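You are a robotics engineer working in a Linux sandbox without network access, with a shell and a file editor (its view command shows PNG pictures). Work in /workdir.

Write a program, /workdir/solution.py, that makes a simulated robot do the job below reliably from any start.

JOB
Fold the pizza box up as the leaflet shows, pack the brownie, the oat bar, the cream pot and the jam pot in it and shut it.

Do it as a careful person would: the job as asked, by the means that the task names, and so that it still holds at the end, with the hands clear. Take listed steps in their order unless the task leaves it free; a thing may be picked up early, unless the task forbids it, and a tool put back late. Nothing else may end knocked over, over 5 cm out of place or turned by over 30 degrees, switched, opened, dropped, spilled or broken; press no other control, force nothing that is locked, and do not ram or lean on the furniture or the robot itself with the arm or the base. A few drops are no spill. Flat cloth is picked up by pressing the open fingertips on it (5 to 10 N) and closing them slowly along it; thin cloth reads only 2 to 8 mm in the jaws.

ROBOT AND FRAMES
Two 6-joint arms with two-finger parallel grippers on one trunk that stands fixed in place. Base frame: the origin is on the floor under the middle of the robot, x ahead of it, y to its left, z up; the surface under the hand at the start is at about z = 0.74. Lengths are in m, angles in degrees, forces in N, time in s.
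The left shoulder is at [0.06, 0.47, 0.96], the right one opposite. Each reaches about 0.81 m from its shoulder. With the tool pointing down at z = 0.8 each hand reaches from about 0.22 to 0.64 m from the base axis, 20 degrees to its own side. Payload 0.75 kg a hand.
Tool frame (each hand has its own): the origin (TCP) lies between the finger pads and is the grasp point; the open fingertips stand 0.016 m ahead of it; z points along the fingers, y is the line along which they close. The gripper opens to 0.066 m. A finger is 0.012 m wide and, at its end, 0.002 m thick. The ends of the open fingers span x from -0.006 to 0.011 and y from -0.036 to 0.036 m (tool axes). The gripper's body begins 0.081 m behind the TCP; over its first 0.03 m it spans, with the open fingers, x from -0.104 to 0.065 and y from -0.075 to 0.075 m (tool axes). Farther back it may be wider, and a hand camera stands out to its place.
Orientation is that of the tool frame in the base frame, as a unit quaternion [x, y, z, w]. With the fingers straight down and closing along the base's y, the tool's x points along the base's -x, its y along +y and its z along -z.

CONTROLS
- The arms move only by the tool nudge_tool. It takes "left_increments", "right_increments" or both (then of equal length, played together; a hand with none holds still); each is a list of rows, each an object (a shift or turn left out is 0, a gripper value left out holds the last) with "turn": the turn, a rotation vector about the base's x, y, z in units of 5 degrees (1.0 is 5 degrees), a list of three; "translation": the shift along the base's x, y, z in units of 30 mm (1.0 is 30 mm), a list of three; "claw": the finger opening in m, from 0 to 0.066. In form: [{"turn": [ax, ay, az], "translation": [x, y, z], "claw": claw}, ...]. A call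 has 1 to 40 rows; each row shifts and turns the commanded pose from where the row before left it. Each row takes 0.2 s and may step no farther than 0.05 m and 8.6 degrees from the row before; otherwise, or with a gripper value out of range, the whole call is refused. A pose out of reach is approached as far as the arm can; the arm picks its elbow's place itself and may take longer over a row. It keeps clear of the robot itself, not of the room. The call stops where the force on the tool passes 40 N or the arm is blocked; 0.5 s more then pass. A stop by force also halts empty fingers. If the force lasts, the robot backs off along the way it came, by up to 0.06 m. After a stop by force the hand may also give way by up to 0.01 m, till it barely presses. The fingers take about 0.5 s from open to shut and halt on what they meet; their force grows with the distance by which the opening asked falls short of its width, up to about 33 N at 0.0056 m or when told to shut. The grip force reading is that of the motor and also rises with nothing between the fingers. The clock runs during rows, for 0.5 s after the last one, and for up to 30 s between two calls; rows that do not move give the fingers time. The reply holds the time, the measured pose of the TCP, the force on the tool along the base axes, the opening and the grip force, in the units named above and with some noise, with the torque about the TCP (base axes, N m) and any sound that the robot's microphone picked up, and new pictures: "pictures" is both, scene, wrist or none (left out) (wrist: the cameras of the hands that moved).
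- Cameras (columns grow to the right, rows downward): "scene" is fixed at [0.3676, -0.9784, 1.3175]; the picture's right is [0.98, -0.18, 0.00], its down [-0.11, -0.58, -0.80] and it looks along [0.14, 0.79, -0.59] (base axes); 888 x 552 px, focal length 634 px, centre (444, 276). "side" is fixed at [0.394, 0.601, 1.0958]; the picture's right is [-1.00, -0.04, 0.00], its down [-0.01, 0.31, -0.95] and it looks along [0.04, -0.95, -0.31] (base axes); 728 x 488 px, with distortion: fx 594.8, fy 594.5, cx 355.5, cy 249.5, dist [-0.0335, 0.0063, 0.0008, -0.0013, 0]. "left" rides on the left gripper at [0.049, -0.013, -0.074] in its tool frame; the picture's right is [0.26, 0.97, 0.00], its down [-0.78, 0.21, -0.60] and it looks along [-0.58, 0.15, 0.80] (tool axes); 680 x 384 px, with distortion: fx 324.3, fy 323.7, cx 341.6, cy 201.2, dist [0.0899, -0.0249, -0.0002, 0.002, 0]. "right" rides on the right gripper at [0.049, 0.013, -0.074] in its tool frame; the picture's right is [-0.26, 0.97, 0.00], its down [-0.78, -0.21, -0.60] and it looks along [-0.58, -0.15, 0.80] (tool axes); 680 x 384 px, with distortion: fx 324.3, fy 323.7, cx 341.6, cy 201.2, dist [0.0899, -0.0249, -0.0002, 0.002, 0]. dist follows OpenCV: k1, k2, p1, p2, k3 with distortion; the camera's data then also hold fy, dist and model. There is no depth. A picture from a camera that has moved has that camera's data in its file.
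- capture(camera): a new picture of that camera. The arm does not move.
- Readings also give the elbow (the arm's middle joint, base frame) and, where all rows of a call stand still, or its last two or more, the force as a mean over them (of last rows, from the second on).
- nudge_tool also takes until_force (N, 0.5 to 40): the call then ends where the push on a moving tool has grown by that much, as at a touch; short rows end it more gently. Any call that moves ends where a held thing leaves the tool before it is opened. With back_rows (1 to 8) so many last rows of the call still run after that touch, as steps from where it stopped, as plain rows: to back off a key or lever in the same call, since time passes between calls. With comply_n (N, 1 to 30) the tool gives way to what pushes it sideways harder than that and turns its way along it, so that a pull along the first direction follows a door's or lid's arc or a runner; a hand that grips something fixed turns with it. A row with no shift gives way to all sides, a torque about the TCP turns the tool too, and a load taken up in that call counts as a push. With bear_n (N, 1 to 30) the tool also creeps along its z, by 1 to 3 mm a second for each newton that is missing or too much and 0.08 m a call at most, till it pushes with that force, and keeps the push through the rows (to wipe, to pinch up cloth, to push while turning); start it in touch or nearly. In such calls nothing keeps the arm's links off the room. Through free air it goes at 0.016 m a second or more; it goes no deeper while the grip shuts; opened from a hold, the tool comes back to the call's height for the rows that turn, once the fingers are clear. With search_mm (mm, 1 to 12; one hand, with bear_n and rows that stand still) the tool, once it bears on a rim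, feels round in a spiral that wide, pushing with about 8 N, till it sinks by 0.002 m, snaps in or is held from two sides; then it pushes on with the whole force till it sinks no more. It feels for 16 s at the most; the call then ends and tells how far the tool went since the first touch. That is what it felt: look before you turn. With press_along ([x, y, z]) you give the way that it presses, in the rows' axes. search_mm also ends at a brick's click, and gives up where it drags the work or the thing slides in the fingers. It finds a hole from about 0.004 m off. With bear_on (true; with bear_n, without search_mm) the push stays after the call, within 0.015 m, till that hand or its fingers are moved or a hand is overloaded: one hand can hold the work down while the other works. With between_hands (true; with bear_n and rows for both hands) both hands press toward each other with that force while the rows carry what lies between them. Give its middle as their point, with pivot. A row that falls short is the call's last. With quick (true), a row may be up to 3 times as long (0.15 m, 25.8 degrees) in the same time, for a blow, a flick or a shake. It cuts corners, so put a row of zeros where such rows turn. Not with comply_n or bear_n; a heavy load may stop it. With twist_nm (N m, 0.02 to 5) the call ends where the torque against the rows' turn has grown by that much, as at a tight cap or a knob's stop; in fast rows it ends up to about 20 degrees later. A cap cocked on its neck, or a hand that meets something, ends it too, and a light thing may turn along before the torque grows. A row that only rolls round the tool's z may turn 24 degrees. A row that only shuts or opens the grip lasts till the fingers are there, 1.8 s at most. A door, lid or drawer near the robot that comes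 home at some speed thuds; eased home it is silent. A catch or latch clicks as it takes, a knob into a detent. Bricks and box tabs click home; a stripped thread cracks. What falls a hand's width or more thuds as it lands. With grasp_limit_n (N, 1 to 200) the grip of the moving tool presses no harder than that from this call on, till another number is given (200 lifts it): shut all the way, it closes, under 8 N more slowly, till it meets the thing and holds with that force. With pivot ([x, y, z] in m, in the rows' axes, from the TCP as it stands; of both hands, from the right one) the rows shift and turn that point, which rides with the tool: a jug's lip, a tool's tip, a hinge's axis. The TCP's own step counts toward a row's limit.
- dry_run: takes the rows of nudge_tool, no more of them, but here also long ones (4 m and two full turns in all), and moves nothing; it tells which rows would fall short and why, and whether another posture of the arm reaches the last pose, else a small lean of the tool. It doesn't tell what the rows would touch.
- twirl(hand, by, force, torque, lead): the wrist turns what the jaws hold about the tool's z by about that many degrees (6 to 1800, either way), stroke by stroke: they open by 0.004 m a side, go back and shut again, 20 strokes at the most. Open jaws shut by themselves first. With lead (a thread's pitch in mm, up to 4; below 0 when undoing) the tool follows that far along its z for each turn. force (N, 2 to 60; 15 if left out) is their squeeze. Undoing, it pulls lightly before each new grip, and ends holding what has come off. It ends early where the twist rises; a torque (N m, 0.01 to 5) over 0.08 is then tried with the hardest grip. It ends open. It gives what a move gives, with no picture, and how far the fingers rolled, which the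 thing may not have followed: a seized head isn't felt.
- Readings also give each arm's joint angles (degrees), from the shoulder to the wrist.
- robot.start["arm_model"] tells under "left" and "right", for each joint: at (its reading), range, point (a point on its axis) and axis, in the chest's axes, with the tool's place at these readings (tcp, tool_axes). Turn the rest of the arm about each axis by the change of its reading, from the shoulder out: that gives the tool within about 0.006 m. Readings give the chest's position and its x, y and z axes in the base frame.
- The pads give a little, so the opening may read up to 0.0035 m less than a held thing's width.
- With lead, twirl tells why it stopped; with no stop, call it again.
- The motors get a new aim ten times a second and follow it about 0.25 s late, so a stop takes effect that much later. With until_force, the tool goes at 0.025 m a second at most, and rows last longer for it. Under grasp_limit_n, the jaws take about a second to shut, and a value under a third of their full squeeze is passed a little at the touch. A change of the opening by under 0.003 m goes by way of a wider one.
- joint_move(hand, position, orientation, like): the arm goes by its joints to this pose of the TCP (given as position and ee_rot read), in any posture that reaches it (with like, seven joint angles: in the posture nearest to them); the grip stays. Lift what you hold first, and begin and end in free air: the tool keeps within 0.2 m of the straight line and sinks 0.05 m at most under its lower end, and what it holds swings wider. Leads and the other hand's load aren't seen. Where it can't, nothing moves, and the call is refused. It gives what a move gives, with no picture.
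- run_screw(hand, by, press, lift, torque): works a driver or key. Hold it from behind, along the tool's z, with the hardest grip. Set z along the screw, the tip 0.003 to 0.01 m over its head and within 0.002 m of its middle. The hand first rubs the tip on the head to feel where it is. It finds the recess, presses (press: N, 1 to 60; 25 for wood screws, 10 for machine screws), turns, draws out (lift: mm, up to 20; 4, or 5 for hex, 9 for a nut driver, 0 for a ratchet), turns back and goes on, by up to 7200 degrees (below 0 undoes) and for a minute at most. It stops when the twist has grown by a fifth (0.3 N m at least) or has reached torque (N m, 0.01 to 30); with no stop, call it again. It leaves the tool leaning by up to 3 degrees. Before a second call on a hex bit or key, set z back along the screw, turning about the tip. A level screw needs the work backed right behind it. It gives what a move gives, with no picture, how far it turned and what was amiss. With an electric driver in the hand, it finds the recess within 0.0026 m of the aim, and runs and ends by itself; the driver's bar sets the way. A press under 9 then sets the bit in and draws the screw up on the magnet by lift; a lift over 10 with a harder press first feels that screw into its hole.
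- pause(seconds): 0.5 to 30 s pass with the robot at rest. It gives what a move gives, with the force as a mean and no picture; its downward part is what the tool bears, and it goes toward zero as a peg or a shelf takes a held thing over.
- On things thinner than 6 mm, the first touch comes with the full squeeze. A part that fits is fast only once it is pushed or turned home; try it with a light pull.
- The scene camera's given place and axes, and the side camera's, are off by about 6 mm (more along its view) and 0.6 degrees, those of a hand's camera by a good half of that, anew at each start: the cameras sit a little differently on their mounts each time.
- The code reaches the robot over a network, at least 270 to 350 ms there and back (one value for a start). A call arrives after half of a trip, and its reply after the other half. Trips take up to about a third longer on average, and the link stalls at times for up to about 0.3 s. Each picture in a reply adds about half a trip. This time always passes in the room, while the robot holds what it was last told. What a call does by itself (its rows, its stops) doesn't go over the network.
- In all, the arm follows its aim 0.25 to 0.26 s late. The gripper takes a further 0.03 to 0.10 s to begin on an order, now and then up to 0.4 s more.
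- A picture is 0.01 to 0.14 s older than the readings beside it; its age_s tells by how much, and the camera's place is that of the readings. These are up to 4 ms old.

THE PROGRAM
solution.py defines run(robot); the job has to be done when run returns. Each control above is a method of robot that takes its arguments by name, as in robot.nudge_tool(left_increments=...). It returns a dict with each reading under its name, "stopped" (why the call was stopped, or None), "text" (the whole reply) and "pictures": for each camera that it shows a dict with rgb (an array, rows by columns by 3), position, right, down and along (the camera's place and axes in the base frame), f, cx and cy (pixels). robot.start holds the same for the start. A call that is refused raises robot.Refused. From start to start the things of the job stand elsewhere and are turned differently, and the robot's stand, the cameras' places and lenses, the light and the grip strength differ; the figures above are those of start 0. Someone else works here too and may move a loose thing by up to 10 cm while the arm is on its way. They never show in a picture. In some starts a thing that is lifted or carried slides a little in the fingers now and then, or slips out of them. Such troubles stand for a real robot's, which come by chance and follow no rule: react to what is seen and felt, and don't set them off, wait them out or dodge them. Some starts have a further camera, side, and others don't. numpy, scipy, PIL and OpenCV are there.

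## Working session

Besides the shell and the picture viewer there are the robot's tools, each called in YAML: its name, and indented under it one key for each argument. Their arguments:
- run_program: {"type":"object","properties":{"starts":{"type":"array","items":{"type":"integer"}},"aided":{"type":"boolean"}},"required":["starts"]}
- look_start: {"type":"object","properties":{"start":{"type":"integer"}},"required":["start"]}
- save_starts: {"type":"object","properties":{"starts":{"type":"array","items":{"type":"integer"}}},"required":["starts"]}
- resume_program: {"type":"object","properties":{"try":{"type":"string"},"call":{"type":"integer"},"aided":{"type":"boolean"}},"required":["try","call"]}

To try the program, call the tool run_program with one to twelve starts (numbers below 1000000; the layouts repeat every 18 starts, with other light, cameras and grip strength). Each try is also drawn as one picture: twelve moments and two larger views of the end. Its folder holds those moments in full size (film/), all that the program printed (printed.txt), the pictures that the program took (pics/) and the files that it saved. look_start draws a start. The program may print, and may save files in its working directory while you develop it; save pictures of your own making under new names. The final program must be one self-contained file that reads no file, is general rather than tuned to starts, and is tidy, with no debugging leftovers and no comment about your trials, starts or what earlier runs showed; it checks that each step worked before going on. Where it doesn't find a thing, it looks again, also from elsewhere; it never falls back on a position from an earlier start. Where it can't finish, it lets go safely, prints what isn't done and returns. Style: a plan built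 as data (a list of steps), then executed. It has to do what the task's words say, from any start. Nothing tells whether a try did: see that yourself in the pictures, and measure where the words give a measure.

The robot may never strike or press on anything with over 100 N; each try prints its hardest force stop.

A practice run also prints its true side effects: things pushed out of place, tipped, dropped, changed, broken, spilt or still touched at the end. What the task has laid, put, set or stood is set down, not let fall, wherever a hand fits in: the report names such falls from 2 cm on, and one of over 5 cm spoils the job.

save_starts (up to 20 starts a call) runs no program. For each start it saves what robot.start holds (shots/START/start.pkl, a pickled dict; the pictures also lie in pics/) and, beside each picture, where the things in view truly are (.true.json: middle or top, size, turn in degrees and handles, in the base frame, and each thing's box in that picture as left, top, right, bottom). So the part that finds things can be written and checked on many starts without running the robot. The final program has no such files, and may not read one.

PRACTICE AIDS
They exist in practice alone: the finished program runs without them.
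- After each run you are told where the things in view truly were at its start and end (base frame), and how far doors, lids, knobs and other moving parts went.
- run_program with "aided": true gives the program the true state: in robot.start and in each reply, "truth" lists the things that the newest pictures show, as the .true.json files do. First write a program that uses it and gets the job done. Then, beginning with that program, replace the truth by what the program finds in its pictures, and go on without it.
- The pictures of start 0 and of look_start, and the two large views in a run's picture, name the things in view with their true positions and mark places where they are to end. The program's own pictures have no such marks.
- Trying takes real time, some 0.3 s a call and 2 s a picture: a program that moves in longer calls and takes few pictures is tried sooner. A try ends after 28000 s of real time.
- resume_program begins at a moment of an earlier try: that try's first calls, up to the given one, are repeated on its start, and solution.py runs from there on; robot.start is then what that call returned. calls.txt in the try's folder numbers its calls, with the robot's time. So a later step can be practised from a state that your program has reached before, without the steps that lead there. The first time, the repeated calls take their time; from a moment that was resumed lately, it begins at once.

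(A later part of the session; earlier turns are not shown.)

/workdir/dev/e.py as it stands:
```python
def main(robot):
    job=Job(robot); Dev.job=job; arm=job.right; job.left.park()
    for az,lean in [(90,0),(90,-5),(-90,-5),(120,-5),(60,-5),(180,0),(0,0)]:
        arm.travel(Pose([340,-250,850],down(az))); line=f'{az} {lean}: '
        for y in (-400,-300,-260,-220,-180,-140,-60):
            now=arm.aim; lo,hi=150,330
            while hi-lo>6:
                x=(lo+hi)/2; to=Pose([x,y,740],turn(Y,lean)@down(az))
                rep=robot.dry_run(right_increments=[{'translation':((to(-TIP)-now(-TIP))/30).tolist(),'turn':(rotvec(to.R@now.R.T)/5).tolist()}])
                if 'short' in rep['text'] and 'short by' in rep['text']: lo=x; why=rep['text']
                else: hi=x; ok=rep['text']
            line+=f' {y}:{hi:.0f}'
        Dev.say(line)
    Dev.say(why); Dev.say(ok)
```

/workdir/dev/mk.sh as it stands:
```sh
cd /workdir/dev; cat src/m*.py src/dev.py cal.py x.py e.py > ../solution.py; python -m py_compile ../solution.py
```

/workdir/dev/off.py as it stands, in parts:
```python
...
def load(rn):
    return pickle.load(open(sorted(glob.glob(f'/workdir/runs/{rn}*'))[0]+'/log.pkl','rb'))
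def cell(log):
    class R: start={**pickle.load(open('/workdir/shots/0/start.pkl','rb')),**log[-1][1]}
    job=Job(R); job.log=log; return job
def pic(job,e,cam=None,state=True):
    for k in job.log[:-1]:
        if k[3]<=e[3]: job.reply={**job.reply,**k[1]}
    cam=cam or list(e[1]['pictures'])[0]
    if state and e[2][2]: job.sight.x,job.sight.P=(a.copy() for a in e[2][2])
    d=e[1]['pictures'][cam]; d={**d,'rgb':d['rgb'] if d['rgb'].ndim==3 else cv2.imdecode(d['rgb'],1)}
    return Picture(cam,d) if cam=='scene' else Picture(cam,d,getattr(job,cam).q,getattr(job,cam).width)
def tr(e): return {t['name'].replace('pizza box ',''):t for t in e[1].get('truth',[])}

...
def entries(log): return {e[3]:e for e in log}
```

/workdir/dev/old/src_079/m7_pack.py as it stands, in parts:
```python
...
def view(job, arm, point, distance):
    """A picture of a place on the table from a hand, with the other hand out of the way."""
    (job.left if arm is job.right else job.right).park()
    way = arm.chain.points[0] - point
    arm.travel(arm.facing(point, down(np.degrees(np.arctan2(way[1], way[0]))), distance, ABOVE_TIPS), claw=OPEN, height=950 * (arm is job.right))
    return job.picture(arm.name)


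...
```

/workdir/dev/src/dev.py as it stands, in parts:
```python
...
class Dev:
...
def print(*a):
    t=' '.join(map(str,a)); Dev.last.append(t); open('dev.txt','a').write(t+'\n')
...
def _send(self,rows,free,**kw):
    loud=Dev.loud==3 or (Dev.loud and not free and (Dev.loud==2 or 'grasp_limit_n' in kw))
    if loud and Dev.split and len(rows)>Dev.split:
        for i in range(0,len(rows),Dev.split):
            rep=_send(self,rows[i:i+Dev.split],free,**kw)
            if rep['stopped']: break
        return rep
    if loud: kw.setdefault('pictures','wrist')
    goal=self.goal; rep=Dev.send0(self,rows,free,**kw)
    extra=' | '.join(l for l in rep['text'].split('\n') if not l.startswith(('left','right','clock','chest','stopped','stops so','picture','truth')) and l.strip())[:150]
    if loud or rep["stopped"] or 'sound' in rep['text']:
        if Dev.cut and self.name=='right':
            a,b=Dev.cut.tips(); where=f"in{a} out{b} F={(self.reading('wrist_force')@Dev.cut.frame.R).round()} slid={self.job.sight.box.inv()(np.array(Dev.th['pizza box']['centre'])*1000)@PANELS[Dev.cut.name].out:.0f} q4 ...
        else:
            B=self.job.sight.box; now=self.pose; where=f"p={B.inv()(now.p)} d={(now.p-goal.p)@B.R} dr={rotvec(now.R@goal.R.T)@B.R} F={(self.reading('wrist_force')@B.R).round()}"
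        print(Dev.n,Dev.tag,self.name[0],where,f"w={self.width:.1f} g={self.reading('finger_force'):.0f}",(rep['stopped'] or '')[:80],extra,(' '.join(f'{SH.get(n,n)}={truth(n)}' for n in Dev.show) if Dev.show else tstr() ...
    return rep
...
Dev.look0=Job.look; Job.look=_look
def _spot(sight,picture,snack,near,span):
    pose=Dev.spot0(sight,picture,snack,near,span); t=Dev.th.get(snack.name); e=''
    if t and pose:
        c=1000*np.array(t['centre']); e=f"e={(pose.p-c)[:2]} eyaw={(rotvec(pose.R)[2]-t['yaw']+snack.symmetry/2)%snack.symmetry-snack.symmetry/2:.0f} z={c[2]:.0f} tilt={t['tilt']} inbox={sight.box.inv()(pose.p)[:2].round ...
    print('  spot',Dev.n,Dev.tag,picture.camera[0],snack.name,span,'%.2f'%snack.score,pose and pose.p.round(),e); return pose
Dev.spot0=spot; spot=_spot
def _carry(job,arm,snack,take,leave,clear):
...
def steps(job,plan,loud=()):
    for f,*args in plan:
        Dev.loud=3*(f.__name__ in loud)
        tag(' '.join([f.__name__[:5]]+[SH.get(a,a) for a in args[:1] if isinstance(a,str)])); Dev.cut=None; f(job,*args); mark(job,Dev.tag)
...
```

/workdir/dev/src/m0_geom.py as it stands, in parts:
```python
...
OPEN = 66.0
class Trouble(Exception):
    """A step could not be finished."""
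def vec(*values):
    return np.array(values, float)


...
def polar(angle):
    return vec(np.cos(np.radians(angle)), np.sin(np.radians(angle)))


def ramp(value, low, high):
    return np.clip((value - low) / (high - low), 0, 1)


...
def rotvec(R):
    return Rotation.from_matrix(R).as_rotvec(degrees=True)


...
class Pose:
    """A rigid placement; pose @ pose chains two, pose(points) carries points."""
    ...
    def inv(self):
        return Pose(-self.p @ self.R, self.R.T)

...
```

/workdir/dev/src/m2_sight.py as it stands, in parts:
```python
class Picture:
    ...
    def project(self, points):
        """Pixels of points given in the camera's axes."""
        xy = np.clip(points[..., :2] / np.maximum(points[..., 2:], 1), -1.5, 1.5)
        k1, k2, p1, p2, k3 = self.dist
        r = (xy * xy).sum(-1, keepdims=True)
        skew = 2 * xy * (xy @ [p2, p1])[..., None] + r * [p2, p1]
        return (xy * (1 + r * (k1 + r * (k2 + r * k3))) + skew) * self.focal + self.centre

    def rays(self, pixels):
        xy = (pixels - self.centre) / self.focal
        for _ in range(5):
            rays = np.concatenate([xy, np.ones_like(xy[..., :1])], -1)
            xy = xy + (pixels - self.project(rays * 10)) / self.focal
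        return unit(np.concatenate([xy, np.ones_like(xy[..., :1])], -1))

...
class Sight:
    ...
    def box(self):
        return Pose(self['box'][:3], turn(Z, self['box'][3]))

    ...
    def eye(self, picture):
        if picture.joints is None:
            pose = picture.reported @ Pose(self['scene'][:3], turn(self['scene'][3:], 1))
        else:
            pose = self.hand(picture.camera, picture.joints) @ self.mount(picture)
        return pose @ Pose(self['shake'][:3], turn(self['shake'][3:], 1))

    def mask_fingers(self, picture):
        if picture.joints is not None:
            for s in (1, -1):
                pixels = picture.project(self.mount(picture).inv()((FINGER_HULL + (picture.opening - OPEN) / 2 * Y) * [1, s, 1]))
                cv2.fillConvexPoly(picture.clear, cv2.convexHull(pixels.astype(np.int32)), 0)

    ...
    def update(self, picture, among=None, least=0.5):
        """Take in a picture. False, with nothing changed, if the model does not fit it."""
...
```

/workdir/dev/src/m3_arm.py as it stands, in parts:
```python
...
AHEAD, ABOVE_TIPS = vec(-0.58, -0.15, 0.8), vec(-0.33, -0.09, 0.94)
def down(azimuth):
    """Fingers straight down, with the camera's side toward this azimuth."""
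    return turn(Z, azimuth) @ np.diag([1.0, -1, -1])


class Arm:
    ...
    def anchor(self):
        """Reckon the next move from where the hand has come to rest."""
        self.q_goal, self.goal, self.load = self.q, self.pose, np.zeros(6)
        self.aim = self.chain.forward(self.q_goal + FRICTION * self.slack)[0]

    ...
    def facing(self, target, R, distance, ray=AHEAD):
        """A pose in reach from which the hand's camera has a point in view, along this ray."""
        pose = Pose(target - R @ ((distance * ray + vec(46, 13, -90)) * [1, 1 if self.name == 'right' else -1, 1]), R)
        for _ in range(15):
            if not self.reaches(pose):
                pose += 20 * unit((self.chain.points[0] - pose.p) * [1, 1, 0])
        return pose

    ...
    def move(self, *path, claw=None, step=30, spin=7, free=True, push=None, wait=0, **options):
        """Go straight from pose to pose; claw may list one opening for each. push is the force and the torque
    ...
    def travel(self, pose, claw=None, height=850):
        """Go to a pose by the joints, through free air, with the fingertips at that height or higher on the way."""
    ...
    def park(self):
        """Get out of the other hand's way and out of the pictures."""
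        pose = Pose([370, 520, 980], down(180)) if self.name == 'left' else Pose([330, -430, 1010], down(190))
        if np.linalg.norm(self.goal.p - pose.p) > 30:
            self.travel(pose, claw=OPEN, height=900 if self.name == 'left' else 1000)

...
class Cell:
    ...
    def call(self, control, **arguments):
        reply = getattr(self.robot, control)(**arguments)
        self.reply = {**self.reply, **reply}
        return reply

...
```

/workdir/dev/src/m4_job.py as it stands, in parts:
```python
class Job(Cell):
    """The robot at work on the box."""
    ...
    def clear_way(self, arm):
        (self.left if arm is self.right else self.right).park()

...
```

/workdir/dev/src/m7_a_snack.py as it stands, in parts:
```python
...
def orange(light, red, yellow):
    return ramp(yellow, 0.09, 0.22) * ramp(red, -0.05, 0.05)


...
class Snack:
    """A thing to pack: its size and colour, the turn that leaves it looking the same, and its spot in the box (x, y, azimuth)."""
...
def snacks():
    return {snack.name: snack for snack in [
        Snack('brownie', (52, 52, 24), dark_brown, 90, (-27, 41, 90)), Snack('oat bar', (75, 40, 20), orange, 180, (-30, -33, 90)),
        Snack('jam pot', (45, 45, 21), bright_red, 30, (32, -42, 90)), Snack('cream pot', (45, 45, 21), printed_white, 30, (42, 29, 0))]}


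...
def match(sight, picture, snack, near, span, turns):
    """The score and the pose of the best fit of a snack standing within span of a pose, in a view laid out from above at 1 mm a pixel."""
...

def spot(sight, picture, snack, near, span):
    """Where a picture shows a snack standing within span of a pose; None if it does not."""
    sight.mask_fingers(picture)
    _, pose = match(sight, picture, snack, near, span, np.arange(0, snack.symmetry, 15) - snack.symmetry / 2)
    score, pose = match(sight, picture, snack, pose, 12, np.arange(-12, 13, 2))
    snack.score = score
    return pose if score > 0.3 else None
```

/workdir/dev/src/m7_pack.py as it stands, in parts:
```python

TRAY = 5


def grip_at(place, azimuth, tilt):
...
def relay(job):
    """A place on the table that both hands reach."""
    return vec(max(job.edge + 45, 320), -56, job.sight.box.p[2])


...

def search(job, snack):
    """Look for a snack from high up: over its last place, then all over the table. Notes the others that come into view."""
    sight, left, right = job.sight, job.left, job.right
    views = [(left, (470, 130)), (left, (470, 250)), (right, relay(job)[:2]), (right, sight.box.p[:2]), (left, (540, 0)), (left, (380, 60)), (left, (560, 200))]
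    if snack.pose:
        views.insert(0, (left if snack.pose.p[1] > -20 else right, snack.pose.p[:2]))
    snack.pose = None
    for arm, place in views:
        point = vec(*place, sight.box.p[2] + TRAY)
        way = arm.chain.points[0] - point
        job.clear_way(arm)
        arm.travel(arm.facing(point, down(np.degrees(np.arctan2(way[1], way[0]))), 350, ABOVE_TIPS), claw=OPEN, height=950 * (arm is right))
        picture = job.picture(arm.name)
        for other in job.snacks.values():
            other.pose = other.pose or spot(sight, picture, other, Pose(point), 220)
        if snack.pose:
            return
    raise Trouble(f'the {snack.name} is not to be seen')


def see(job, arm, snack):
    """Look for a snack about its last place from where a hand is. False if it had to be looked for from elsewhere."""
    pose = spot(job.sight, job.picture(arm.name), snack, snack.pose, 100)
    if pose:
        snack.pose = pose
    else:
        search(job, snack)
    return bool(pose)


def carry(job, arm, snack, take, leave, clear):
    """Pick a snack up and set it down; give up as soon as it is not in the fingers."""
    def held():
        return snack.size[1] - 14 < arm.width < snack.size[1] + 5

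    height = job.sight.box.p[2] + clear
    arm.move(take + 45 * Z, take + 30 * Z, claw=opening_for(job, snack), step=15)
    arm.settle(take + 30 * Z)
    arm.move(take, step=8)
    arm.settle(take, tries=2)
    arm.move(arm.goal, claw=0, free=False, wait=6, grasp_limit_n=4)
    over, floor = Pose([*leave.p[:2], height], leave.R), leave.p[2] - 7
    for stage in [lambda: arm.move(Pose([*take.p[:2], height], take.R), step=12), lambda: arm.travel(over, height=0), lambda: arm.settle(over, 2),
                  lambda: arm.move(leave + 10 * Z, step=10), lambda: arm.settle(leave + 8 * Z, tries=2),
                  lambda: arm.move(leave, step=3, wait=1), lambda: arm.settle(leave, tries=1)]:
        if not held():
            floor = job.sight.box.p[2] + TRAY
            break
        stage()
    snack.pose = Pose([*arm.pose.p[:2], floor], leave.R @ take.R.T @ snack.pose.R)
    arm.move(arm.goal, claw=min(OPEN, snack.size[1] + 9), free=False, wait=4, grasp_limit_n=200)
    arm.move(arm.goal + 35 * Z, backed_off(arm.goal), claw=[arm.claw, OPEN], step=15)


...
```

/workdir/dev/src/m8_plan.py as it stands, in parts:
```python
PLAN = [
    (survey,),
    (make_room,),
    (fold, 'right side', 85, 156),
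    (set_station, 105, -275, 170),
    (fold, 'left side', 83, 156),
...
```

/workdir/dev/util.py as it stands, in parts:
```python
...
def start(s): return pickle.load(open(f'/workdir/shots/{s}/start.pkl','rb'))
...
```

```bash
cd /workdir/dev; cat > t31.py <<'E'
from off import *
V={'c':lambda l,r,y: ramp(cv2.morphologyEx(y,cv2.MORPH_CLOSE,np.ones((7,7))),0.09,0.2)*ramp(r,-0.08,0.0),'b':lambda l,r,y: ramp(cv2.blur(y,(3,3)),0.05,0.15)*ramp(r,-0.08,0.0)}
for rn in sys.argv[1:]:
    log=load(rn); E=entries(log); job=cell(log); S=job.sight; T={}
    for k in 'bc': job.snacks['oat'+k]=Snack('oat bar',(75,40,20),V[k],180,(0,0,0))
    for n,e in E.items():
        if n<0: continue
        T.update(tr(e))
        if e[2][0]!='capture' or not e[0].startswith(('pack',)) or 'scene' in e[1]['pictures']: continue
        p=pic(job,e); S.mask_fingers(p); eye=S.eye(p)
        if eye.p[2]<1000: continue
        out=f'{rn[-7:]} {n} {p.camera[0]}'; ray=eye.R@p.rays(vec(340,110)); at=eye.p+ray*(745-eye.p[2])/ray[2]; clear=p.clear.copy(); out+=str(at[:2].round())
        for k,sn in job.snacks.items():
            p.clear=clear.copy(); c=1000*np.array(T[sn.name]['centre'])
            cv2.fillConvexPoly(p.clear,cv2.convexHull(p.project(eye.inv()(c+np.c_[sn.size[0]*.62*polar(np.arange(0,360,20)).T,np.full(18,5)])).astype(np.int32)),0)
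            sc,po=match(S,p,sn,Pose(at),220,np.arange(0,sn.symmetry,15)); out+=f' | {k[:4]} {sc:.2f}'+(str(po.p[:2].round()) if sc>.18 else '')
        print(out)
E
python t31.py 080_start0 080_start10 080_start11 080_start12 080_start13
```

```text
_start0 623 l[478. 125.] | brow 0.07 | oat  0.01 | jam  0.00 | crea 0.22[565.  -8.] | oatb 0.06 | oatc 0.06
_start0 645 r[ 413. -217.] | brow 0.06 | oat  0.01 | jam  0.02 | crea 0.06 | oatb 0.01 | oatc 0.01
_start0 688 r[ 415. -216.] | brow 0.06 | oat  0.00 | jam  0.02 | crea 0.04 | oatb 0.01 | oatc 0.00
_start0 713 l[476. 126.] | brow 0.01 | oat  0.01 | jam  0.00 | crea 0.02 | oatb 0.05 | oatc 0.05
_start0 715 l[474. 246.] | brow 0.05 | oat  0.03 | jam  0.00 | crea 0.27[499. 465.] | oatb 0.09 | oatc 0.09
_start0 718 r[383. -58.] | brow 0.05 | oat  0.00 | jam  0.04 | crea 0.01 | oatb 0.01 | oatc 0.00
_start0 720 r[ 416. -214.] | brow 0.06 | oat  0.00 | jam  0.01 | crea 0.03 | oatb 0.00 | oatc 0.00
_start0 762 r[ 414. -216.] | brow 0.03 | oat  0.00 | jam  0.01 | crea 0.10 | oatb 0.01 | oatc 0.00
start10 587 l[474. 134.] | brow 0.04 | oat  0.02 | jam  0.00 | crea 0.05 | oatb 0.09 | oatc 0.09
start10 609 r[ 422. -214.] | brow 0.02 | oat  0.01 | jam  0.00 | crea 0.06 | oatb 0.02 | oatc 0.02
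start10 650 r[ 418. -215.] | brow 0.02 | oat  0.00 | jam  0.00 | crea 0.02 | oatb 0.00 | oatc 0.00
start10 695 r[ 418. -215.] | brow 0.02 | oat  0.00 | jam  0.00 | crea 0.15 | oatb 0.01 | oatc 0.00
start10 717 l[474. 136.] | brow 0.02 | oat  0.01 | jam  0.00 | crea 0.05 | oatb 0.08 | oatc 0.08
start10 719 l[472. 252.] | brow 0.02 | oat  0.00 | jam  0.00 | crea 0.27[492. 472.] | oatb 0.01 | oatc 0.01
start10 722 r[387. -55.] | brow 0.03 | oat  0.00 | jam  0.00 | crea 0.18 | oatb 0.01 | oatc 0.00
start10 744 r[ 418. -218.] | brow 0.02 | oat  0.00 | jam  0.00 | crea 0.15 | oatb 0.00 | oatc 0.00
start11 632 l[468. 133.] | brow 0.06 | oat  0.02 | jam  0.00 | crea 0.04 | oatb 0.05 | oatc 0.04
start11 657 r[ 410. -214.] | brow 0.01 | oat  0.00 | jam  0.00 | crea 0.06 | oatb 0.00 | oatc 0.00
start11 698 r[ 410. -215.] | brow 0.01 | oat  0.00 | jam  0.00 | crea 0.05 | oatb 0.00 | oatc 0.00
start11 739 r[ 412. -215.] | brow 0.02 | oat  0.00 | jam  0.00 | crea 0.04 | oatb 0.00 | oatc 0.00
start11 782 r[ 410. -212.] | brow 0.02 | oat  0.00 | jam  0.00 | crea 0.11 | oatb 0.00 | oatc 0.00
start12 632 l[475. 129.] | brow 0.01 | oat  0.00 | jam  0.00 | crea 0.39[449. 238.] | oatb 0.00 | oatc 0.00
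start12 634 l[474. 249.] | brow 0.01 | oat  0.00 | jam  0.00 | crea 0.41[440. 245.] | oatb 0.00 | oatc 0.00
start12 637 r[326. -56.] | brow 0.07 | oat  0.00 | jam  0.00 | crea 0.00 | oatb 0.01 | oatc 0.00
start12 639 r[ 413. -202.] | brow 0.00 | oat  0.00 | jam  0.00 | crea 0.01 | oatb 0.01 | oatc 0.00
start12 642 l[488.  61.] | brow 0.00 | oat  0.00 | jam  0.00 | crea 0.22[ 708. -110.] | oatb 0.00 | oatc 0.00
start12 644 l[384.  58.] | brow 0.03 | oat  0.00 | jam  0.01 | crea 0.34[452. 237.] | oatb 0.00 | oatc 0.00
start12 646 l[568. 199.] | brow 0.00 | oat  0.00 | jam  0.00 | crea 0.09 | oatb 0.00 | oatc 0.00
start13 597 l[473. 127.] | brow 0.04 | oat  0.00 | jam  0.00 | crea 0.08 | oatb 0.02 | oatc 0.00
start13 599 l[475. 244.] | brow 0.03 | oat  0.03 | jam  0.01 | crea 0.04 | oatb 0.08 | oatc 0.07
start13 602 r[323. -55.] | brow 0.11 | oat  0.00 | jam  0.00 | crea 0.00 | oatb 0.01 | oatc 0.00
start13 604 r[ 406. -207.] | brow 0.03 | oat  0.00 | jam  0.00 | crea 0.01 | oatb 0.01 | oatc 0.00
start13 607 l[486.  56.] | brow 0.05 | oat  0.00 | jam  0.00 | crea 0.00 | oatb 0.04 | oatc 0.00
start13 609 l[384.  52.] | brow 0.04 | oat  0.00 | jam  0.01 | crea 0.00 | oatb 0.02 | oatc 0.00
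start13 611 l[570. 193.] | brow 0.01 | oat  0.01 | jam  0.00 | crea 0.02 | oatb 0.03 | oatc 0.01
```

```bash
cd /workdir/dev; python - <<'E'
s=open('src/m7_a_snack.py').read()
s=s.replace("    return ramp(yellow, 0.09, 0.22) * ramp(red, -0.05, 0.05)","    return ramp(cv2.morphologyEx(yellow, cv2.MORPH_CLOSE, np.ones((7, 7))), 0.09, 0.2) * ramp(red, -0.08, 0)")
i=s.index('def spot(')
s=s[:i]+'''def spot(sight, picture, snack, near, span):
    """How well, and where, a picture shows a snack standing within span of a pose."""
    sight.mask_fingers(picture)
    _, pose = match(sight, picture, snack, near, span, np.arange(0, snack.symmetry, 15) - snack.symmetry / 2)
    return match(sight, picture, snack, pose, 12, np.arange(-12, 13, 2))
'''
open('src/m7_a_snack.py','w').write(s)
s=open('src/m7_pack.py').read()
s=s.replace("TRAY = 5\n","TRAY = 5\nLIKELY, SURE = 0.35, 0.55\n")
i=s.index('def search('); j=s.index('def carry(')
s=s[:i]+'''def search(job, snack):
    """Look for a snack from high up: over its last place, then all over the table. Notes the others that come into plain view."""
    sight, left, right = job.sight, job.left, job.right
    views = [(left, (360, 240)), (left, (360, 120)), (left, (440, 240)), (left, (480, 160)), (right, relay(job)[:2]), (right, sight.box.p[:2]),
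             (left, (280, 200)), (left, (480, 280)), (left, (280, 120)), (left, (440, 120)), (left, (540, 0))]
    if snack.pose:
        views.insert(0, (left if snack.pose.p[1] > -20 else right, snack.pose.p[:2]))
    snack.pose, best = None, LIKELY
    for arm, place in views:
        point = vec(*place, sight.box.p[2] + TRAY)
        way = arm.chain.points[0] - point
        job.clear_way(arm)
        arm.travel(arm.facing(point, down(np.degrees(np.arctan2(way[1], way[0]))), 350, ABOVE_TIPS), claw=OPEN, height=950 * (arm is right))
        picture = job.picture(arm.name)
        for other in job.snacks.values():
            if other is snack or not other.pose:
                score, pose = spot(sight, picture, other, Pose(point), 260)
                if other is snack and score > best:
                    snack.pose, best = pose, score
                elif score > SURE:
                    other.pose = pose
        if best > SURE:
            break
    if not snack.pose:
        raise Trouble(f'the {snack.name} is not to be seen')


def see(job, arm, snack):
    """Look for a snack about its last place from where a hand is. False if it had to be looked for from elsewhere."""
    score, pose = spot(job.sight, job.picture(arm.name), snack, snack.pose, 100)
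    if score > LIKELY:
        snack.pose = pose
    else:
        search(job, snack)
    return score > LIKELY


'''+s[j:]
open('src/m7_pack.py','w').write(s)
s=open('src/dev.py').read()
i=s.index('def _spot('); j=s.index('Dev.spot0=spot')
s=s[:i]+'''def _spot(sight,picture,snack,near,span):
    score,pose=Dev.spot0(sight,picture,snack,near,span); t=Dev.th.get(snack.name); e=''
    if t and score>.2:
        c=1000*np.array(t['centre']); e=f"e={(pose.p-c)[:2]} eyaw={(rotvec(pose.R)[2]-t['yaw']+snack.symmetry/2)%snack.symmetry-snack.symmetry/2:.0f} z={c[2]:.0f} tilt={t['tilt']} inbox={sight.box.inv()(pose.p)[:2].round()}"
    print('  spot',Dev.n,Dev.tag,picture.camera[0],snack.name,span,'%.2f'%score,pose.p.round(),e); return score,pose
'''+s[j:]
s=s.replace("if loud or rep[\"stopped\"] or 'sound' in rep['text']:","if 'out of reach' in rep['text']: print('  SHORT',Dev.n,Dev.tag,[v for k,v in rep.items() if 'out of reach' in k])\n    if loud or rep[\"stopped\"] or 'sound' in rep['text']:")
open('src/dev.py','w').write(s)
E
cat > final.py <<'E'


def withdraw(arm):
    """Set down what a hand carries, let go and get clear."""
    arm.anchor()
    if arm.claw == 0 and arm.width > 25:
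        arm.move(Pose([*arm.goal.p[:2], arm.job.sight.box.p[2] + 7], arm.goal.R), step=5, until_force=8)
    arm.move(arm.goal, claw=min(OPEN, arm.width + 12), wait=3, grasp_limit_n=200)
    arm.move(arm.goal @ Pose(-60 * Z), step=12)
    arm.park()


def run(robot):
    job = Job(robot)
    for number, (step, *details) in enumerate(PLAN):
        try:
            step(job, *details)
        except (Trouble, robot.Refused) as reason:
            print(f'Stopped: {reason}. Not done:')
            for step, *details in PLAN[number:]:
                print('-', step.__name__.replace('_', ' '), *(detail for detail in details if isinstance(detail, str)))
            for arm in (job.left, job.right):
                try:
                    withdraw(arm)
                except (Trouble, robot.Refused) as reason:
                    print(f'The {arm.name} hand stays where it is: {reason}.')
            return
    print('The box is folded, packed and shut.')
E
cat > e_full.py <<'E'
def main(robot):
    job=Job(robot); Dev.th={t['name']:t for t in robot.start.get('truth',[])}
    steps(job,PLAN[:1]); print('edge',job.edge)
    steps(job,PLAN[1:],('lock_front','lift_lid','raise_lid','tuck_flap','press_lid','hold_front'))
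    job.call('pause',seconds=10)
E
cp e_full.py e.py; : > x.py; sh mk.sh; rm -rf old/src_091; cp -r src old/src_091
cat > t32.py <<'E'
from off import *
log=load('080_start12'); E=entries(log); job=cell(log); p=pic(job,E[632]); S=job.sight
t=time.process_time()
for s in job.snacks.values():
    sc,po=spot(S,p,s,Pose([470,130,745]),260); print(s.name,sc,po.p)
print(time.process_time()-t)
E
python t32.py
```

```text
brownie 0.0053626117296516895 [451. 230. 745.]
oat bar 0.0 [ 198. -142.  745.]
jam pot 1.4084522724151611 [451. 238. 745.]
cream pot 0.6139763593673706 [422. 153. 745.]
1.6719649
```

run_program:
  starts: [19,20,21,22,24,25,26,27,30,31,32,33]
  aided: true

```text
start 19: the program ran to its end; ended at 1733 s after 847 calls; force stops 2, the hardest at 45 N; side effects: none; picture: runs/091_start19/film.png
truly, at the start (base frame, m): pizza box middle [0.468, -0.283, 0.741], turned 177.0 degrees; brownie middle [0.588, 0.092, 0.757], turned -138.0 degrees; pizza box inside top [0.468, -0.284, 0.743], turned 177.0 degrees; oat bar middle [0.512, 0.037, 0.755], turned -55.0 degrees; cream pot middle [0.52, 0.179, 0.755], turned -142.0 degrees; jam pot middle [0.449, 0.123, 0.755], turned -142.0 degrees; pizza box right front ear middle [0.366, -0.162, 0.741], turned to -0.0 degrees (shut 90.0, open 0.0); pizza box right side middle [0.36, -0.277, 0.741], turned to 0.0 degrees (shut 90.0, open 0.0); pizza box front wall middle [0.474, -0.17, 0.741], turned to -0.0 degrees (shut 90.0, open 0.0); pizza box wall top middle [0.475, -0.145, 0.741], turned to 0.0 degrees (shut 90.0, open 0.0); pizza box inner wall middle [0.477, -0.12, 0.741], turned to 0.0 degrees (shut 90.0, open 0.0); pizza box right back ear middle [0.354, -0.389, 0.741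], turned to 0.0 degrees (shut 90.0, open 0.0); pizza box back wall middle [0.461, -0.396, 0.741], turned to -0.0 degrees (shut 90.0, open 0.0); pizza box left front ear middle [0.582, -0.173, 0.741], turned to -0.0 degrees (shut 90.0, open 0.0); pizza box left side middle [0.576, -0.289, 0.741], turned to 0.0 degrees (shut 90.0, open 0.0); snack tray middle [0.518, 0.107, 0.742], turned -142.0 degrees
truly, at the end (base frame, m): pizza box middle [0.399, -0.197, 0.741], turned -172.0 degrees; brownie middle [0.432, -0.235, 0.755], turned -83.0 degrees; pizza box inside top [0.4, -0.199, 0.743], turned -172.0 degrees; oat bar middle [0.428, -0.158, 0.753], turned -83.0 degrees; cream pot middle [0.364, -0.235, 0.753], turned 134.0 degrees; jam pot middle [0.361, -0.163, 0.753], turned -138.0 degrees; blue tea towel middle [0.4, 0.394, 0.767], its own corners [[0.459, 0.474, 0.75], [0.409, 0.427, 0.745], [0.318, 0.312, 0.746], [0.435, 0.405, 0.773]], 19% lying open; pizza box right back ear middle [0.349, -0.293, 0.763], turned to 89.3 degrees (shut 90.0, open 0.0); pizza box back wall middle [0.412, -0.289, 0.763], turned to 87.1 degrees (shut 90.0, open 0.0); green napkin middle [0.535, 0.416, 0.76], its own corners [[0.551, 0.476, 0.745], [0.578, 0.393, 0.745], [0.515, 0.309, 0.751], [0.437, 0.45, 0.768]], 31% lying open; laundry tray middle [0.535, 0.42, 0.762], turned -90.0 degrees; pizza box left back ear middle [0.473, -0.277, 0.763], turned to 89.3 degrees (shut 90.0, open 0.0); pizza box lid middle [0.4, -0.205, 0.783], turned to 94.1 degrees (shut 90.0, open 0.0); pizza box right lid wing middle [0.32, -0.213, 0.766], turned to 93.8 degrees (shut 90.0, open 0.0); pizza box right side middle [0.314, -0.209, 0.763], turned to 89.4 degrees (shut 90.0, open 0.0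); pizza box left lid wing middle [0.481, -0.191, 0.766], turned to 90.8 degrees (shut 90.0, open 0.0)
truly, parts that move: pizza box right front ear turns from 90 (shut) to 0 (open) degrees: -0 at the start, -24.7 to 138.2 on the way, 89.5 at the end; pizza box right side turns from 90 (shut) to 0 (open) degrees: 0 at the start, 0 to 144.9 on the way, 89.4 at the end; pizza box front wall turns from 90 (shut) to 0 (open) degrees: -0 at the start, -0.5 to 94.3 on the way, 89.3 at the end; pizza box wall top turns from 90 (shut) to 0 (open) degrees: 0 at the start, 0 to 111 on the way, 92.4 at the end; pizza box inner wall turns from 90 (shut) to 0 (open) degrees: 0 at the start, -1 to 109 on the way, 86.7 at the end; pizza box right back ear turns from 90 (shut) to 0 (open) degrees: 0 at the start, -24.7 to 144.8 on the way, 89.3 at the end; pizza box back wall turns from 90 (shut) to 0 (open) degrees: -0 at the start, -1.4 to 88.5 on the way, 87.1 at the end; pizza box left front ear turns from 90 (shut) to 0 (open) degrees: -0 at the start, -23.9 to 134.8 on the way, 89.5 at the end
MARK 845 press t=1721
END BW=87 FW=89 IW=87 LBE=89 LFE=90 LW=91 LS=89 lid=94 LF=86 RBE=89 RFE=90 RW=94 RS=89 WT=92 box=[ 399. -197.  741.] -172.0 tilt=0

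start 20: the program ran to its end; ended at 1456 s after 717 calls; force stops 1, the hardest at 40 N; side effects: snack box roll is still touched; picture: runs/091_start20/film.png
truly, at the start (base frame, m): pizza box middle [0.492, -0.311, 0.741], turned 145.0 degrees; brownie middle [0.452, 0.082, 0.757], turned 147.0 degrees; pizza box inside top [0.491, -0.313, 0.743], turned 145.0 degrees; oat bar middle [0.38, 0.141, 0.755], turned -130.0 degrees; cream pot middle [0.519, 0.17, 0.755], turned 143.0 degrees; jam pot middle [0.447, 0.224, 0.755], turned 143.0 degrees; snack tray middle [0.45, 0.153, 0.742], turned 143.0 degrees; pizza box right side middle [0.403, -0.249, 0.741], turned to 0.0 degrees (shut 90.0, open 0.0); pizza box right back ear middle [0.339, -0.342, 0.741], turned to 0.0 degrees (shut 90.0, open 0.0); pizza box right front ear middle [0.47, -0.155, 0.741], turned to -0.0 degrees (shut 90.0, open 0.0); pizza box back wall middle [0.427, -0.404, 0.741], turned to -0.0 degrees (shut 90.0, open 0.0); pizza box front wall middle [0.557, -0.219, 0.741], turned to -0.0 degrees (shut 90.0, open 0.0); pizza box wall top middle [0.571, -0.198, 0.741], turned to -0.0 degrees (shut 90.0, open 0.0); pizza box inner wall middle [0.585, -0.178, 0.741], turned to 0.0 degrees (shut 90.0, open 0.0); pizza box right lid wing middle [0.282, -0.438, 0.741], turned to 0.0 degrees (shut 90.0, open 0.0); pizza box left side middle [0.58, -0.374, 0.741], turned to 0.0 degrees (shut 90.0, open 0.0)
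truly, at the end (base frame, m): pizza box middle [0.392, -0.176, 0.741], turned -174.0 degrees; brownie middle [0.452, 0.082, 0.757], turned 147.0 degrees; pizza box inside top [0.392, -0.177, 0.743], turned -174.0 degrees; oat bar middle [0.38, 0.141, 0.755], turned -130.0 degrees; cream pot middle [0.519, 0.17, 0.755], turned 143.0 degrees; jam pot middle [0.447, 0.224, 0.755], turned 143.0 degrees; pizza box wall top middle [0.382, -0.088, 0.784], turned to 91.4 degrees (shut 90.0, open 0.0); pizza box inner wall middle [0.383, -0.091, 0.763], turned to 87.7 degrees (shut 90.0, open 0.0); pizza box front wall middle [0.382, -0.084, 0.763], turned to 89.5 degrees (shut 90.0, open 0.0); pizza box right front ear middle [0.323, -0.094, 0.763], turned to 89.7 degrees (shut 90.0, open 0.0); pizza box left front ear middle [0.442, -0.082, 0.763], turned to 89.6 degrees (shut 90.0, open 0.0); pizza box right side middle [0.305, -0.185, 0.763], turned to 89.3 degrees (shut 90.0, open 0.0); pizza box left side middle [0.478, -0.167, 0.763], turned to 89.3 degrees (shut 90.0, open 0.0); pizza box lid flap middle [0.42, -0.446, 0.858], turned to 73.3 degrees (shut 90.0, open 0.0); pizza box right back ear middle [0.339, -0.271, 0.763], turned to 86.5 degrees (shut 90.0, open 0.0); pizza box left lid wing middle [0.493, -0.365, 0.808], turned to 91.0 degrees (shut 90.0, open 0.0)
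truly, parts that move: pizza box right side turns from 90 (shut) to 0 (open) degrees: 0 at the start, 0 to 144 on the way, 89.3 at the end; pizza box right back ear turns from 90 (shut) to 0 (open) degrees: 0 at the start, -22.5 to 148.6 on the way, 86.5 at the end; pizza box right front ear turns from 90 (shut) to 0 (open) degrees: -0 at the start, -22.5 to 141.1 on the way, 89.7 at the end; pizza box back wall turns from 90 (shut) to 0 (open) degrees: -0 at the start, -1.5 to 0.8 on the way, -1.5 at the end; pizza box front wall turns from 90 (shut) to 0 (open) degrees: -0 at the start, -0.3 to 95.2 on the way, 89.5 at the end; pizza box wall top turns from 90 (shut) to 0 (open) degrees: -0 at the start, -0 to 107.7 on the way, 91.4 at the end; pizza box inner wall turns from 90 (shut) to 0 (open) degrees: 0 at the start, -0.8 to 109.7 on the way, 87.7 at the end; pizza box right lid wing turns from 90 (shut) to 0 (open) degrees: 0 at the start, 0 to 162.5 on the way, 96.4 at the end
TROUBLE 716 lift_ the lid does not come up
END BW=-2 FW=90 IW=88 LBE=84 LFE=90 LW=91 LS=89 lid=37 LF=73 RBE=86 RFE=90 RW=96 RS=89 WT=91 box=[ 392. -176.  741.] -174.0 tilt=0

start 21: the program ran to its end; ended at 1250 s after 611 calls; force stops 0; side effects: none; picture: runs/091_start21/film.png
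truly, at the start (base frame, m): pizza box middle [0.446, -0.155, 0.741], turned -164.0 degrees; brownie middle [0.643, 0.189, 0.757], turned -143.0 degrees; pizza box inside top [0.447, -0.156, 0.743], turned -164.0 degrees; oat bar middle [0.564, 0.14, 0.755], turned -60.0 degrees; cream pot middle [0.582, 0.281, 0.755], turned -147.0 degrees; jam pot middle [0.507, 0.231, 0.755], turned -147.0 degrees; pizza box right front ear middle [0.31, -0.074, 0.741], turned to -0.0 degrees (shut 90.0, open 0.0); pizza box right side middle [0.342, -0.185, 0.741], turned to 0.0 degrees (shut 90.0, open 0.0); pizza box front wall middle [0.415, -0.046, 0.741], turned to -0.0 degrees (shut 90.0, open 0.0); pizza box wall top middle [0.408, -0.022, 0.741], turned to 0.0 degrees (shut 90.0, open 0.0); pizza box inner wall middle [0.401, 0.001, 0.741], turned to 0.0 degrees (shut 90.0, open 0.0); pizza box right back ear middle [0.374, -0.293, 0.741], turned to 0.0 degrees (shut 90.0, open 0.0); pizza box back wall middle [0.478, -0.264, 0.741], turned to -0.0 degrees (shut 90.0, open 0.0); pizza box left front ear middle [0.518, -0.014, 0.741], turned to -0.0 degrees (shut 90.0, open 0.0); pizza box left side middle [0.55, -0.125, 0.741], turned to 0.0 degrees (shut 90.0, open 0.0); pizza box left back ear middle [0.581, -0.233, 0.741], turned to 0.0 degrees (shut 90.0, open 0.0)
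truly, at the end (base frame, m): pizza box middle [0.403, -0.264, 0.742], turned 169.0 degrees; brownie middle [0.643, 0.189, 0.757], turned -143.0 degrees; pizza box inside top [0.403, -0.266, 0.743], turned 169.0 degrees; oat bar middle [0.564, 0.14, 0.755], turned -60.0 degrees; cream pot middle [0.582, 0.281, 0.755], turned -147.0 degrees; jam pot middle [0.507, 0.231, 0.755], turned -147.0 degrees; pizza box inner wall middle [0.427, -0.135, 0.779], turned to 31.0 degrees (shut 90.0, open 0.0); pizza box wall top middle [0.428, -0.132, 0.755], turned to 56.8 degrees (shut 90.0, open 0.0); pizza box left front ear middle [0.482, -0.182, 0.765], turned to 74.5 degrees (shut 90.0, open 0.0); pizza box front wall middle [0.424, -0.153, 0.746], turned to 13.3 degrees (shut 90.0, open 0.0); pizza box right front ear middle [0.36, -0.162, 0.764], turned to 81.1 degrees (shut 90.0, open 0.0); pizza box left side middle [0.49, -0.28, 0.763], turned to 85.3 degrees (shut 90.0, open 0.0); pizza box right side middle [0.317, -0.248, 0.763], turned to 87.3 degrees (shut 90.0, open 0.0); pizza box left back ear middle [0.45, -0.363, 0.765], turned to 88.9 degrees (shut 90.0, open 0.0); pizza box right back ear middle [0.325, -0.341, 0.764], turned to 86.5 degrees (shut 90.0, open 0.0); pizza box back wall middle [0.382, -0.376, 0.741], turned to -0.0 degrees (shut 90.0, open 0.0)
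truly, parts that move: pizza box right front ear turns from 90 (shut) to 0 (open) degrees: -0 at the start, -27.9 to 138.8 on the way, 81.1 at the end; pizza box right side turns from 90 (shut) to 0 (open) degrees: 0 at the start, 0 to 146.4 on the way, 87.3 at the end; pizza box front wall turns from 90 (shut) to 0 (open) degrees: -0 at the start, -0.4 to 89.5 on the way, 13.3 at the end; pizza box wall top turns from 90 (shut) to 0 (open) degrees: 0 at the start, 0 to 111.4 on the way, 56.8 at the end; pizza box inner wall turns from 90 (shut) to 0 (open) degrees: 0 at the start, -1.4 to 77.9 on the way, 31 at the end; pizza box right back ear turns from 90 (shut) to 0 (open) degrees: 0 at the start, -27.9 to 147.6 on the way, 86.5 at the end; pizza box back wall turns from 90 (shut) to 0 (open) degrees: -0 at the start, -1 to 0.4 on the way, -0 at the end; pizza box left front ear turns from 90 (shut) to 0 (open) degrees: -0 at the start, -19.3 to 128.8 on the way, 74.5 at the end
TROUBLE 610 lock_ the tabs do not stay in their slots
END FW=13 IW=31 LBE=89 LFE=74 LS=85 RBE=86 RFE=81 RS=87 WT=57 box=[ 403. -264.  742.] 169.0 tilt=0

start 22: the program ran to its end; ended at 1853 s after 898 calls; force stops 3, the hardest at 42 N; side effects: none; picture: runs/091_start22/film.png
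truly, at the start (base frame, m): pizza box middle [0.397, -0.193, 0.741], turned -155.0 degrees; brownie middle [0.51, 0.228, 0.757], turned -92.0 degrees; pizza box inside top [0.397, -0.194, 0.743], turned -155.0 degrees; oat bar middle [0.496, 0.136, 0.755], turned -9.0 degrees; cream pot middle [0.4, 0.241, 0.755], turned -96.0 degrees; jam pot middle [0.39, 0.151, 0.755], turned -96.0 degrees; pizza box inner wall middle [0.329, -0.045, 0.741], turned to 0.0 degrees (shut 90.0, open 0.0); pizza box wall top middle [0.339, -0.067, 0.741], turned to -0.0 degrees (shut 90.0, open 0.0); pizza box right front ear middle [0.251, -0.133, 0.741], turned to -0.0 degrees (shut 90.0, open 0.0); snack tray middle [0.45, 0.19, 0.742], turned -96.0 degrees; pizza box front wall middle [0.35, -0.09, 0.741], turned to -0.0 degrees (shut 90.0, open 0.0); blue tea towel middle [0.35, 0.445, 0.767], its own corners [[0.409, 0.524, 0.75], [0.359, 0.477, 0.745], [0.268, 0.362, 0.746], [0.385, 0.455, 0.773]], 19% lying open; pizza box right side middle [0.298, -0.238, 0.741], turned to 0.0 degrees (shut 90.0, open 0.0); pizza box left front ear middle [0.447, -0.043, 0.741], turned to -0.0 degrees (shut 90.0, open 0.0); pizza box left side middle [0.495, -0.148, 0.741], turned to 0.0 degrees (shut 90.0, open 0.0); green napkin middle [0.484, 0.467, 0.76], its own corners [[0.501, 0.526, 0.745], [0.528, 0.444, 0.745], [0.464, 0.36, 0.751], [0.387, 0.5, 0.768]], 31% lying open
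truly, at the end (base frame, m): pizza box middle [0.401, -0.201, 0.741], turned -173.0 degrees; brownie middle [0.434, -0.233, 0.755], turned -85.0 degrees; pizza box inside top [0.401, -0.203, 0.743], turned -173.0 degrees; oat bar middle [0.428, -0.159, 0.753], turned -84.0 degrees; cream pot middle [0.363, -0.236, 0.753], turned -179.0 degrees; jam pot middle [0.363, -0.163, 0.753], turned -90.0 degrees; blue tea towel middle [0.35, 0.445, 0.767], its own corners [[0.409, 0.524, 0.75], [0.359, 0.477, 0.745], [0.268, 0.362, 0.746], [0.385, 0.455, 0.773]], 19% lying open; green napkin middle [0.484, 0.467, 0.76], its own corners [[0.501, 0.526, 0.745], [0.528, 0.444, 0.745], [0.464, 0.36, 0.751], [0.387, 0.5, 0.768]], 31% lying open; laundry tray middle [0.485, 0.47, 0.762], turned -90.0 degrees; pizza box right back ear middle [0.349, -0.297, 0.763], turned to 89.3 degrees (shut 90.0, open 0.0); pizza box back wall middle [0.412, -0.293, 0.763], turned to 87.1 degrees (shut 90.0, open 0.0); pizza box left back ear middle [0.473, -0.282, 0.763], turned to 89.3 degrees (shut 90.0, open 0.0); pizza box lid middle [0.402, -0.208, 0.783], turned to 93.6 degrees (shut 90.0, open 0.0); pizza box right lid wing middle [0.322, -0.215, 0.767], turned to 96.7 degrees (shut 90.0, open 0.0); pizza box right side middle [0.315, -0.211, 0.763], turned to 89.2 degrees (shut 90.0, open 0.0); yellow bar cloth middle [0.619, 0.453, 0.762], its own corners [[0.656, 0.558, 0.767], [0.632, 0.429, 0.745], [0.612, 0.33, 0.786], [0.533, 0.493, 0.77]], 33% lying open
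truly, parts that move: pizza box inner wall turns from 90 (shut) to 0 (open) degrees: 0 at the start, -1.1 to 109.6 on the way, 87.8 at the end; pizza box wall top turns from 90 (shut) to 0 (open) degrees: -0 at the start, -0 to 111.4 on the way, 91.2 at the end; pizza box right front ear turns from 90 (shut) to 0 (open) degrees: -0 at the start, -28.4 to 135.4 on the way, 89.5 at the end; pizza box front wall turns from 90 (shut) to 0 (open) degrees: -0 at the start, -0.3 to 90.6 on the way, 89.3 at the end; pizza box right side turns from 90 (shut) to 0 (open) degrees: 0 at the start, 0 to 146.7 on the way, 89.2 at the end; pizza box left front ear turns from 90 (shut) to 0 (open) degrees: -0 at the start, -24.5 to 129.7 on the way, 89.5 at the end; pizza box left side turns from 90 (shut) to 0 (open) degrees: 0 at the start, 0 to 144.8 on the way, 89.2 at the end; pizza box right lid wing turns from 90 (shut) to 0 (open) degrees: 0 at the start, 0 to 164.4 on the way, 96.7 at the end
MARK 896 press t=1841
END BW=87 FW=89 IW=88 LBE=89 LFE=90 LW=90 LS=89 lid=94 LF=86 RBE=89 RFE=90 RW=97 RS=89 WT=91 box=[ 401. -201.  741.] -173.0 tilt=0

start 24: the program ran to its end; ended at 1874 s after 922 calls; force stops 2, the hardest at 40 N; side effects: none; picture: runs/091_start24/film.png
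truly, at the start (base frame, m): pizza box middle [0.422, -0.286, 0.741], turned 169.0 degrees; brownie middle [0.453, 0.117, 0.757], turned 1.0 degrees; pizza box inside top [0.421, -0.288, 0.743], turned 169.0 degrees; oat bar middle [0.546, 0.11, 0.755], turned 84.0 degrees; cream pot middle [0.448, 0.007, 0.755], turned -3.0 degrees; jam pot middle [0.537, 0.003, 0.755], turned -3.0 degrees; pizza box right front ear middle [0.338, -0.152, 0.741], turned to -0.0 degrees (shut 90.0, open 0.0); pizza box right side middle [0.316, -0.265, 0.741], turned to 0.0 degrees (shut 90.0, open 0.0); pizza box front wall middle [0.444, -0.175, 0.741], turned to -0.0 degrees (shut 90.0, open 0.0); pizza box wall top middle [0.449, -0.151, 0.741], turned to 0.0 degrees (shut 90.0, open 0.0); pizza box inner wall middle [0.454, -0.127, 0.741], turned to 0.0 degrees (shut 90.0, open 0.0); snack tray middle [0.495, 0.06, 0.742], turned -3.0 degrees; pizza box right back ear middle [0.294, -0.376, 0.741], turned to 0.0 degrees (shut 90.0, open 0.0); pizza box left front ear middle [0.55, -0.195, 0.741], turned to -0.0 degrees (shut 90.0, open 0.0); pizza box back wall middle [0.399, -0.397, 0.741], turned to -0.0 degrees (shut 90.0, open 0.0); pizza box left side middle [0.528, -0.308, 0.741], turned to 0.0 degrees (shut 90.0, open 0.0)
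truly, at the end (base frame, m): pizza box middle [0.4, -0.203, 0.741], turned -173.0 degrees; brownie middle [0.432, -0.239, 0.755], turned 97.0 degrees; pizza box inside top [0.4, -0.205, 0.743], turned -173.0 degrees; oat bar middle [0.425, -0.163, 0.753], turned 97.0 degrees; cream pot middle [0.36, -0.237, 0.753], turned -56.0 degrees; jam pot middle [0.363, -0.163, 0.753], turned 34.0 degrees; blue tea towel middle [0.4, 0.394, 0.767], its own corners [[0.459, 0.474, 0.75], [0.409, 0.427, 0.745], [0.318, 0.312, 0.746], [0.435, 0.405, 0.773]], 19% lying open; pizza box right back ear middle [0.349, -0.299, 0.763], turned to 89.3 degrees (shut 90.0, open 0.0); pizza box back wall middle [0.411, -0.295, 0.763], turned to 87.1 degrees (shut 90.0, open 0.0); green napkin middle [0.535, 0.416, 0.76], its own corners [[0.551, 0.476, 0.745], [0.578, 0.393, 0.745], [0.515, 0.309, 0.751], [0.437, 0.45, 0.768]], 31% lying open; laundry tray middle [0.535, 0.42, 0.762], turned -90.0 degrees; pizza box left back ear middle [0.472, -0.283, 0.763], turned to 89.3 degrees (shut 90.0, open 0.0); pizza box lid middle [0.4, -0.21, 0.783], turned to 93.7 degrees (shut 90.0, open 0.0); pizza box right lid wing middle [0.32, -0.218, 0.767], turned to 92.9 degrees (shut 90.0, open 0.0); pizza box right side middle [0.314, -0.214, 0.763], turned to 89.5 degrees (shut 90.0, open 0.0); pizza box left lid wing middle [0.481, -0.197, 0.767], turned to 90.6 degrees (shut 90.0, open 0.0)
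truly, parts that move: pizza box right front ear turns from 90 (shut) to 0 (open) degrees: -0 at the start, -25.3 to 136.2 on the way, 89.5 at the end; pizza box right side turns from 90 (shut) to 0 (open) degrees: 0 at the start, 0 to 145.1 on the way, 89.5 at the end; pizza box front wall turns from 90 (shut) to 0 (open) degrees: -0 at the start, -0.3 to 95.4 on the way, 89.3 at the end; pizza box wall top turns from 90 (shut) to 0 (open) degrees: 0 at the start, 0 to 109.4 on the way, 92.9 at the end; pizza box inner wall turns from 90 (shut) to 0 (open) degrees: 0 at the start, -1.5 to 108.7 on the way, 86.2 at the end; pizza box right back ear turns from 90 (shut) to 0 (open) degrees: 0 at the start, -25.3 to 146.9 on the way, 89.3 at the end; pizza box left front ear turns from 90 (shut) to 0 (open) degrees: -0 at the start, -23.6 to 128.3 on the way, 89.5 at the end; pizza box back wall turns from 90 (shut) to 0 (open) degrees: -0 at the start, -1.3 to 90.6 on the way, 87.1 at the end
MARK 920 press t=1862
END BW=87 FW=89 IW=86 LBE=89 LFE=90 LW=91 LS=90 lid=94 LF=86 RBE=89 RFE=90 RW=93 RS=90 WT=93 box=[ 400. -203.  741.] -173.0 tilt=0

start 25: the program ran to its end; ended at 1761 s after 865 calls; force stops 0; side effects: none; picture: runs/091_start25/film.png
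truly, at the start (base frame, m): pizza box middle [0.506, -0.222, 0.741], turned 178.0 degrees; brownie middle [0.403, 0.198, 0.757], turned 91.0 degrees; pizza box inside top [0.506, -0.223, 0.743], turned 178.0 degrees; oat bar middle [0.411, 0.291, 0.755], turned 174.0 degrees; cream pot middle [0.513, 0.192, 0.755], turned 87.0 degrees; jam pot middle [0.517, 0.282, 0.755], turned 87.0 degrees; pizza box right front ear middle [0.403, -0.102, 0.741], turned to -0.0 degrees (shut 90.0, open 0.0); pizza box right side middle [0.398, -0.217, 0.741], turned to 0.0 degrees (shut 90.0, open 0.0); pizza box wall top middle [0.512, -0.084, 0.741], turned to -0.0 degrees (shut 90.0, open 0.0); pizza box inner wall middle [0.513, -0.059, 0.741], turned to 0.0 degrees (shut 90.0, open 0.0); pizza box front wall middle [0.511, -0.108, 0.741], turned to -0.0 degrees (shut 90.0, open 0.0); snack tray middle [0.46, 0.24, 0.742], turned 87.0 degrees; pizza box right back ear middle [0.394, -0.33, 0.741], turned to 0.0 degrees (shut 90.0, open 0.0); pizza box left front ear middle [0.619, -0.111, 0.741], turned to -0.0 degrees (shut 90.0, open 0.0); pizza box back wall middle [0.501, -0.335, 0.741], turned to -0.0 degrees (shut 90.0, open 0.0); pizza box left side middle [0.614, -0.226, 0.741], turned to 0.0 degrees (shut 90.0, open 0.0)
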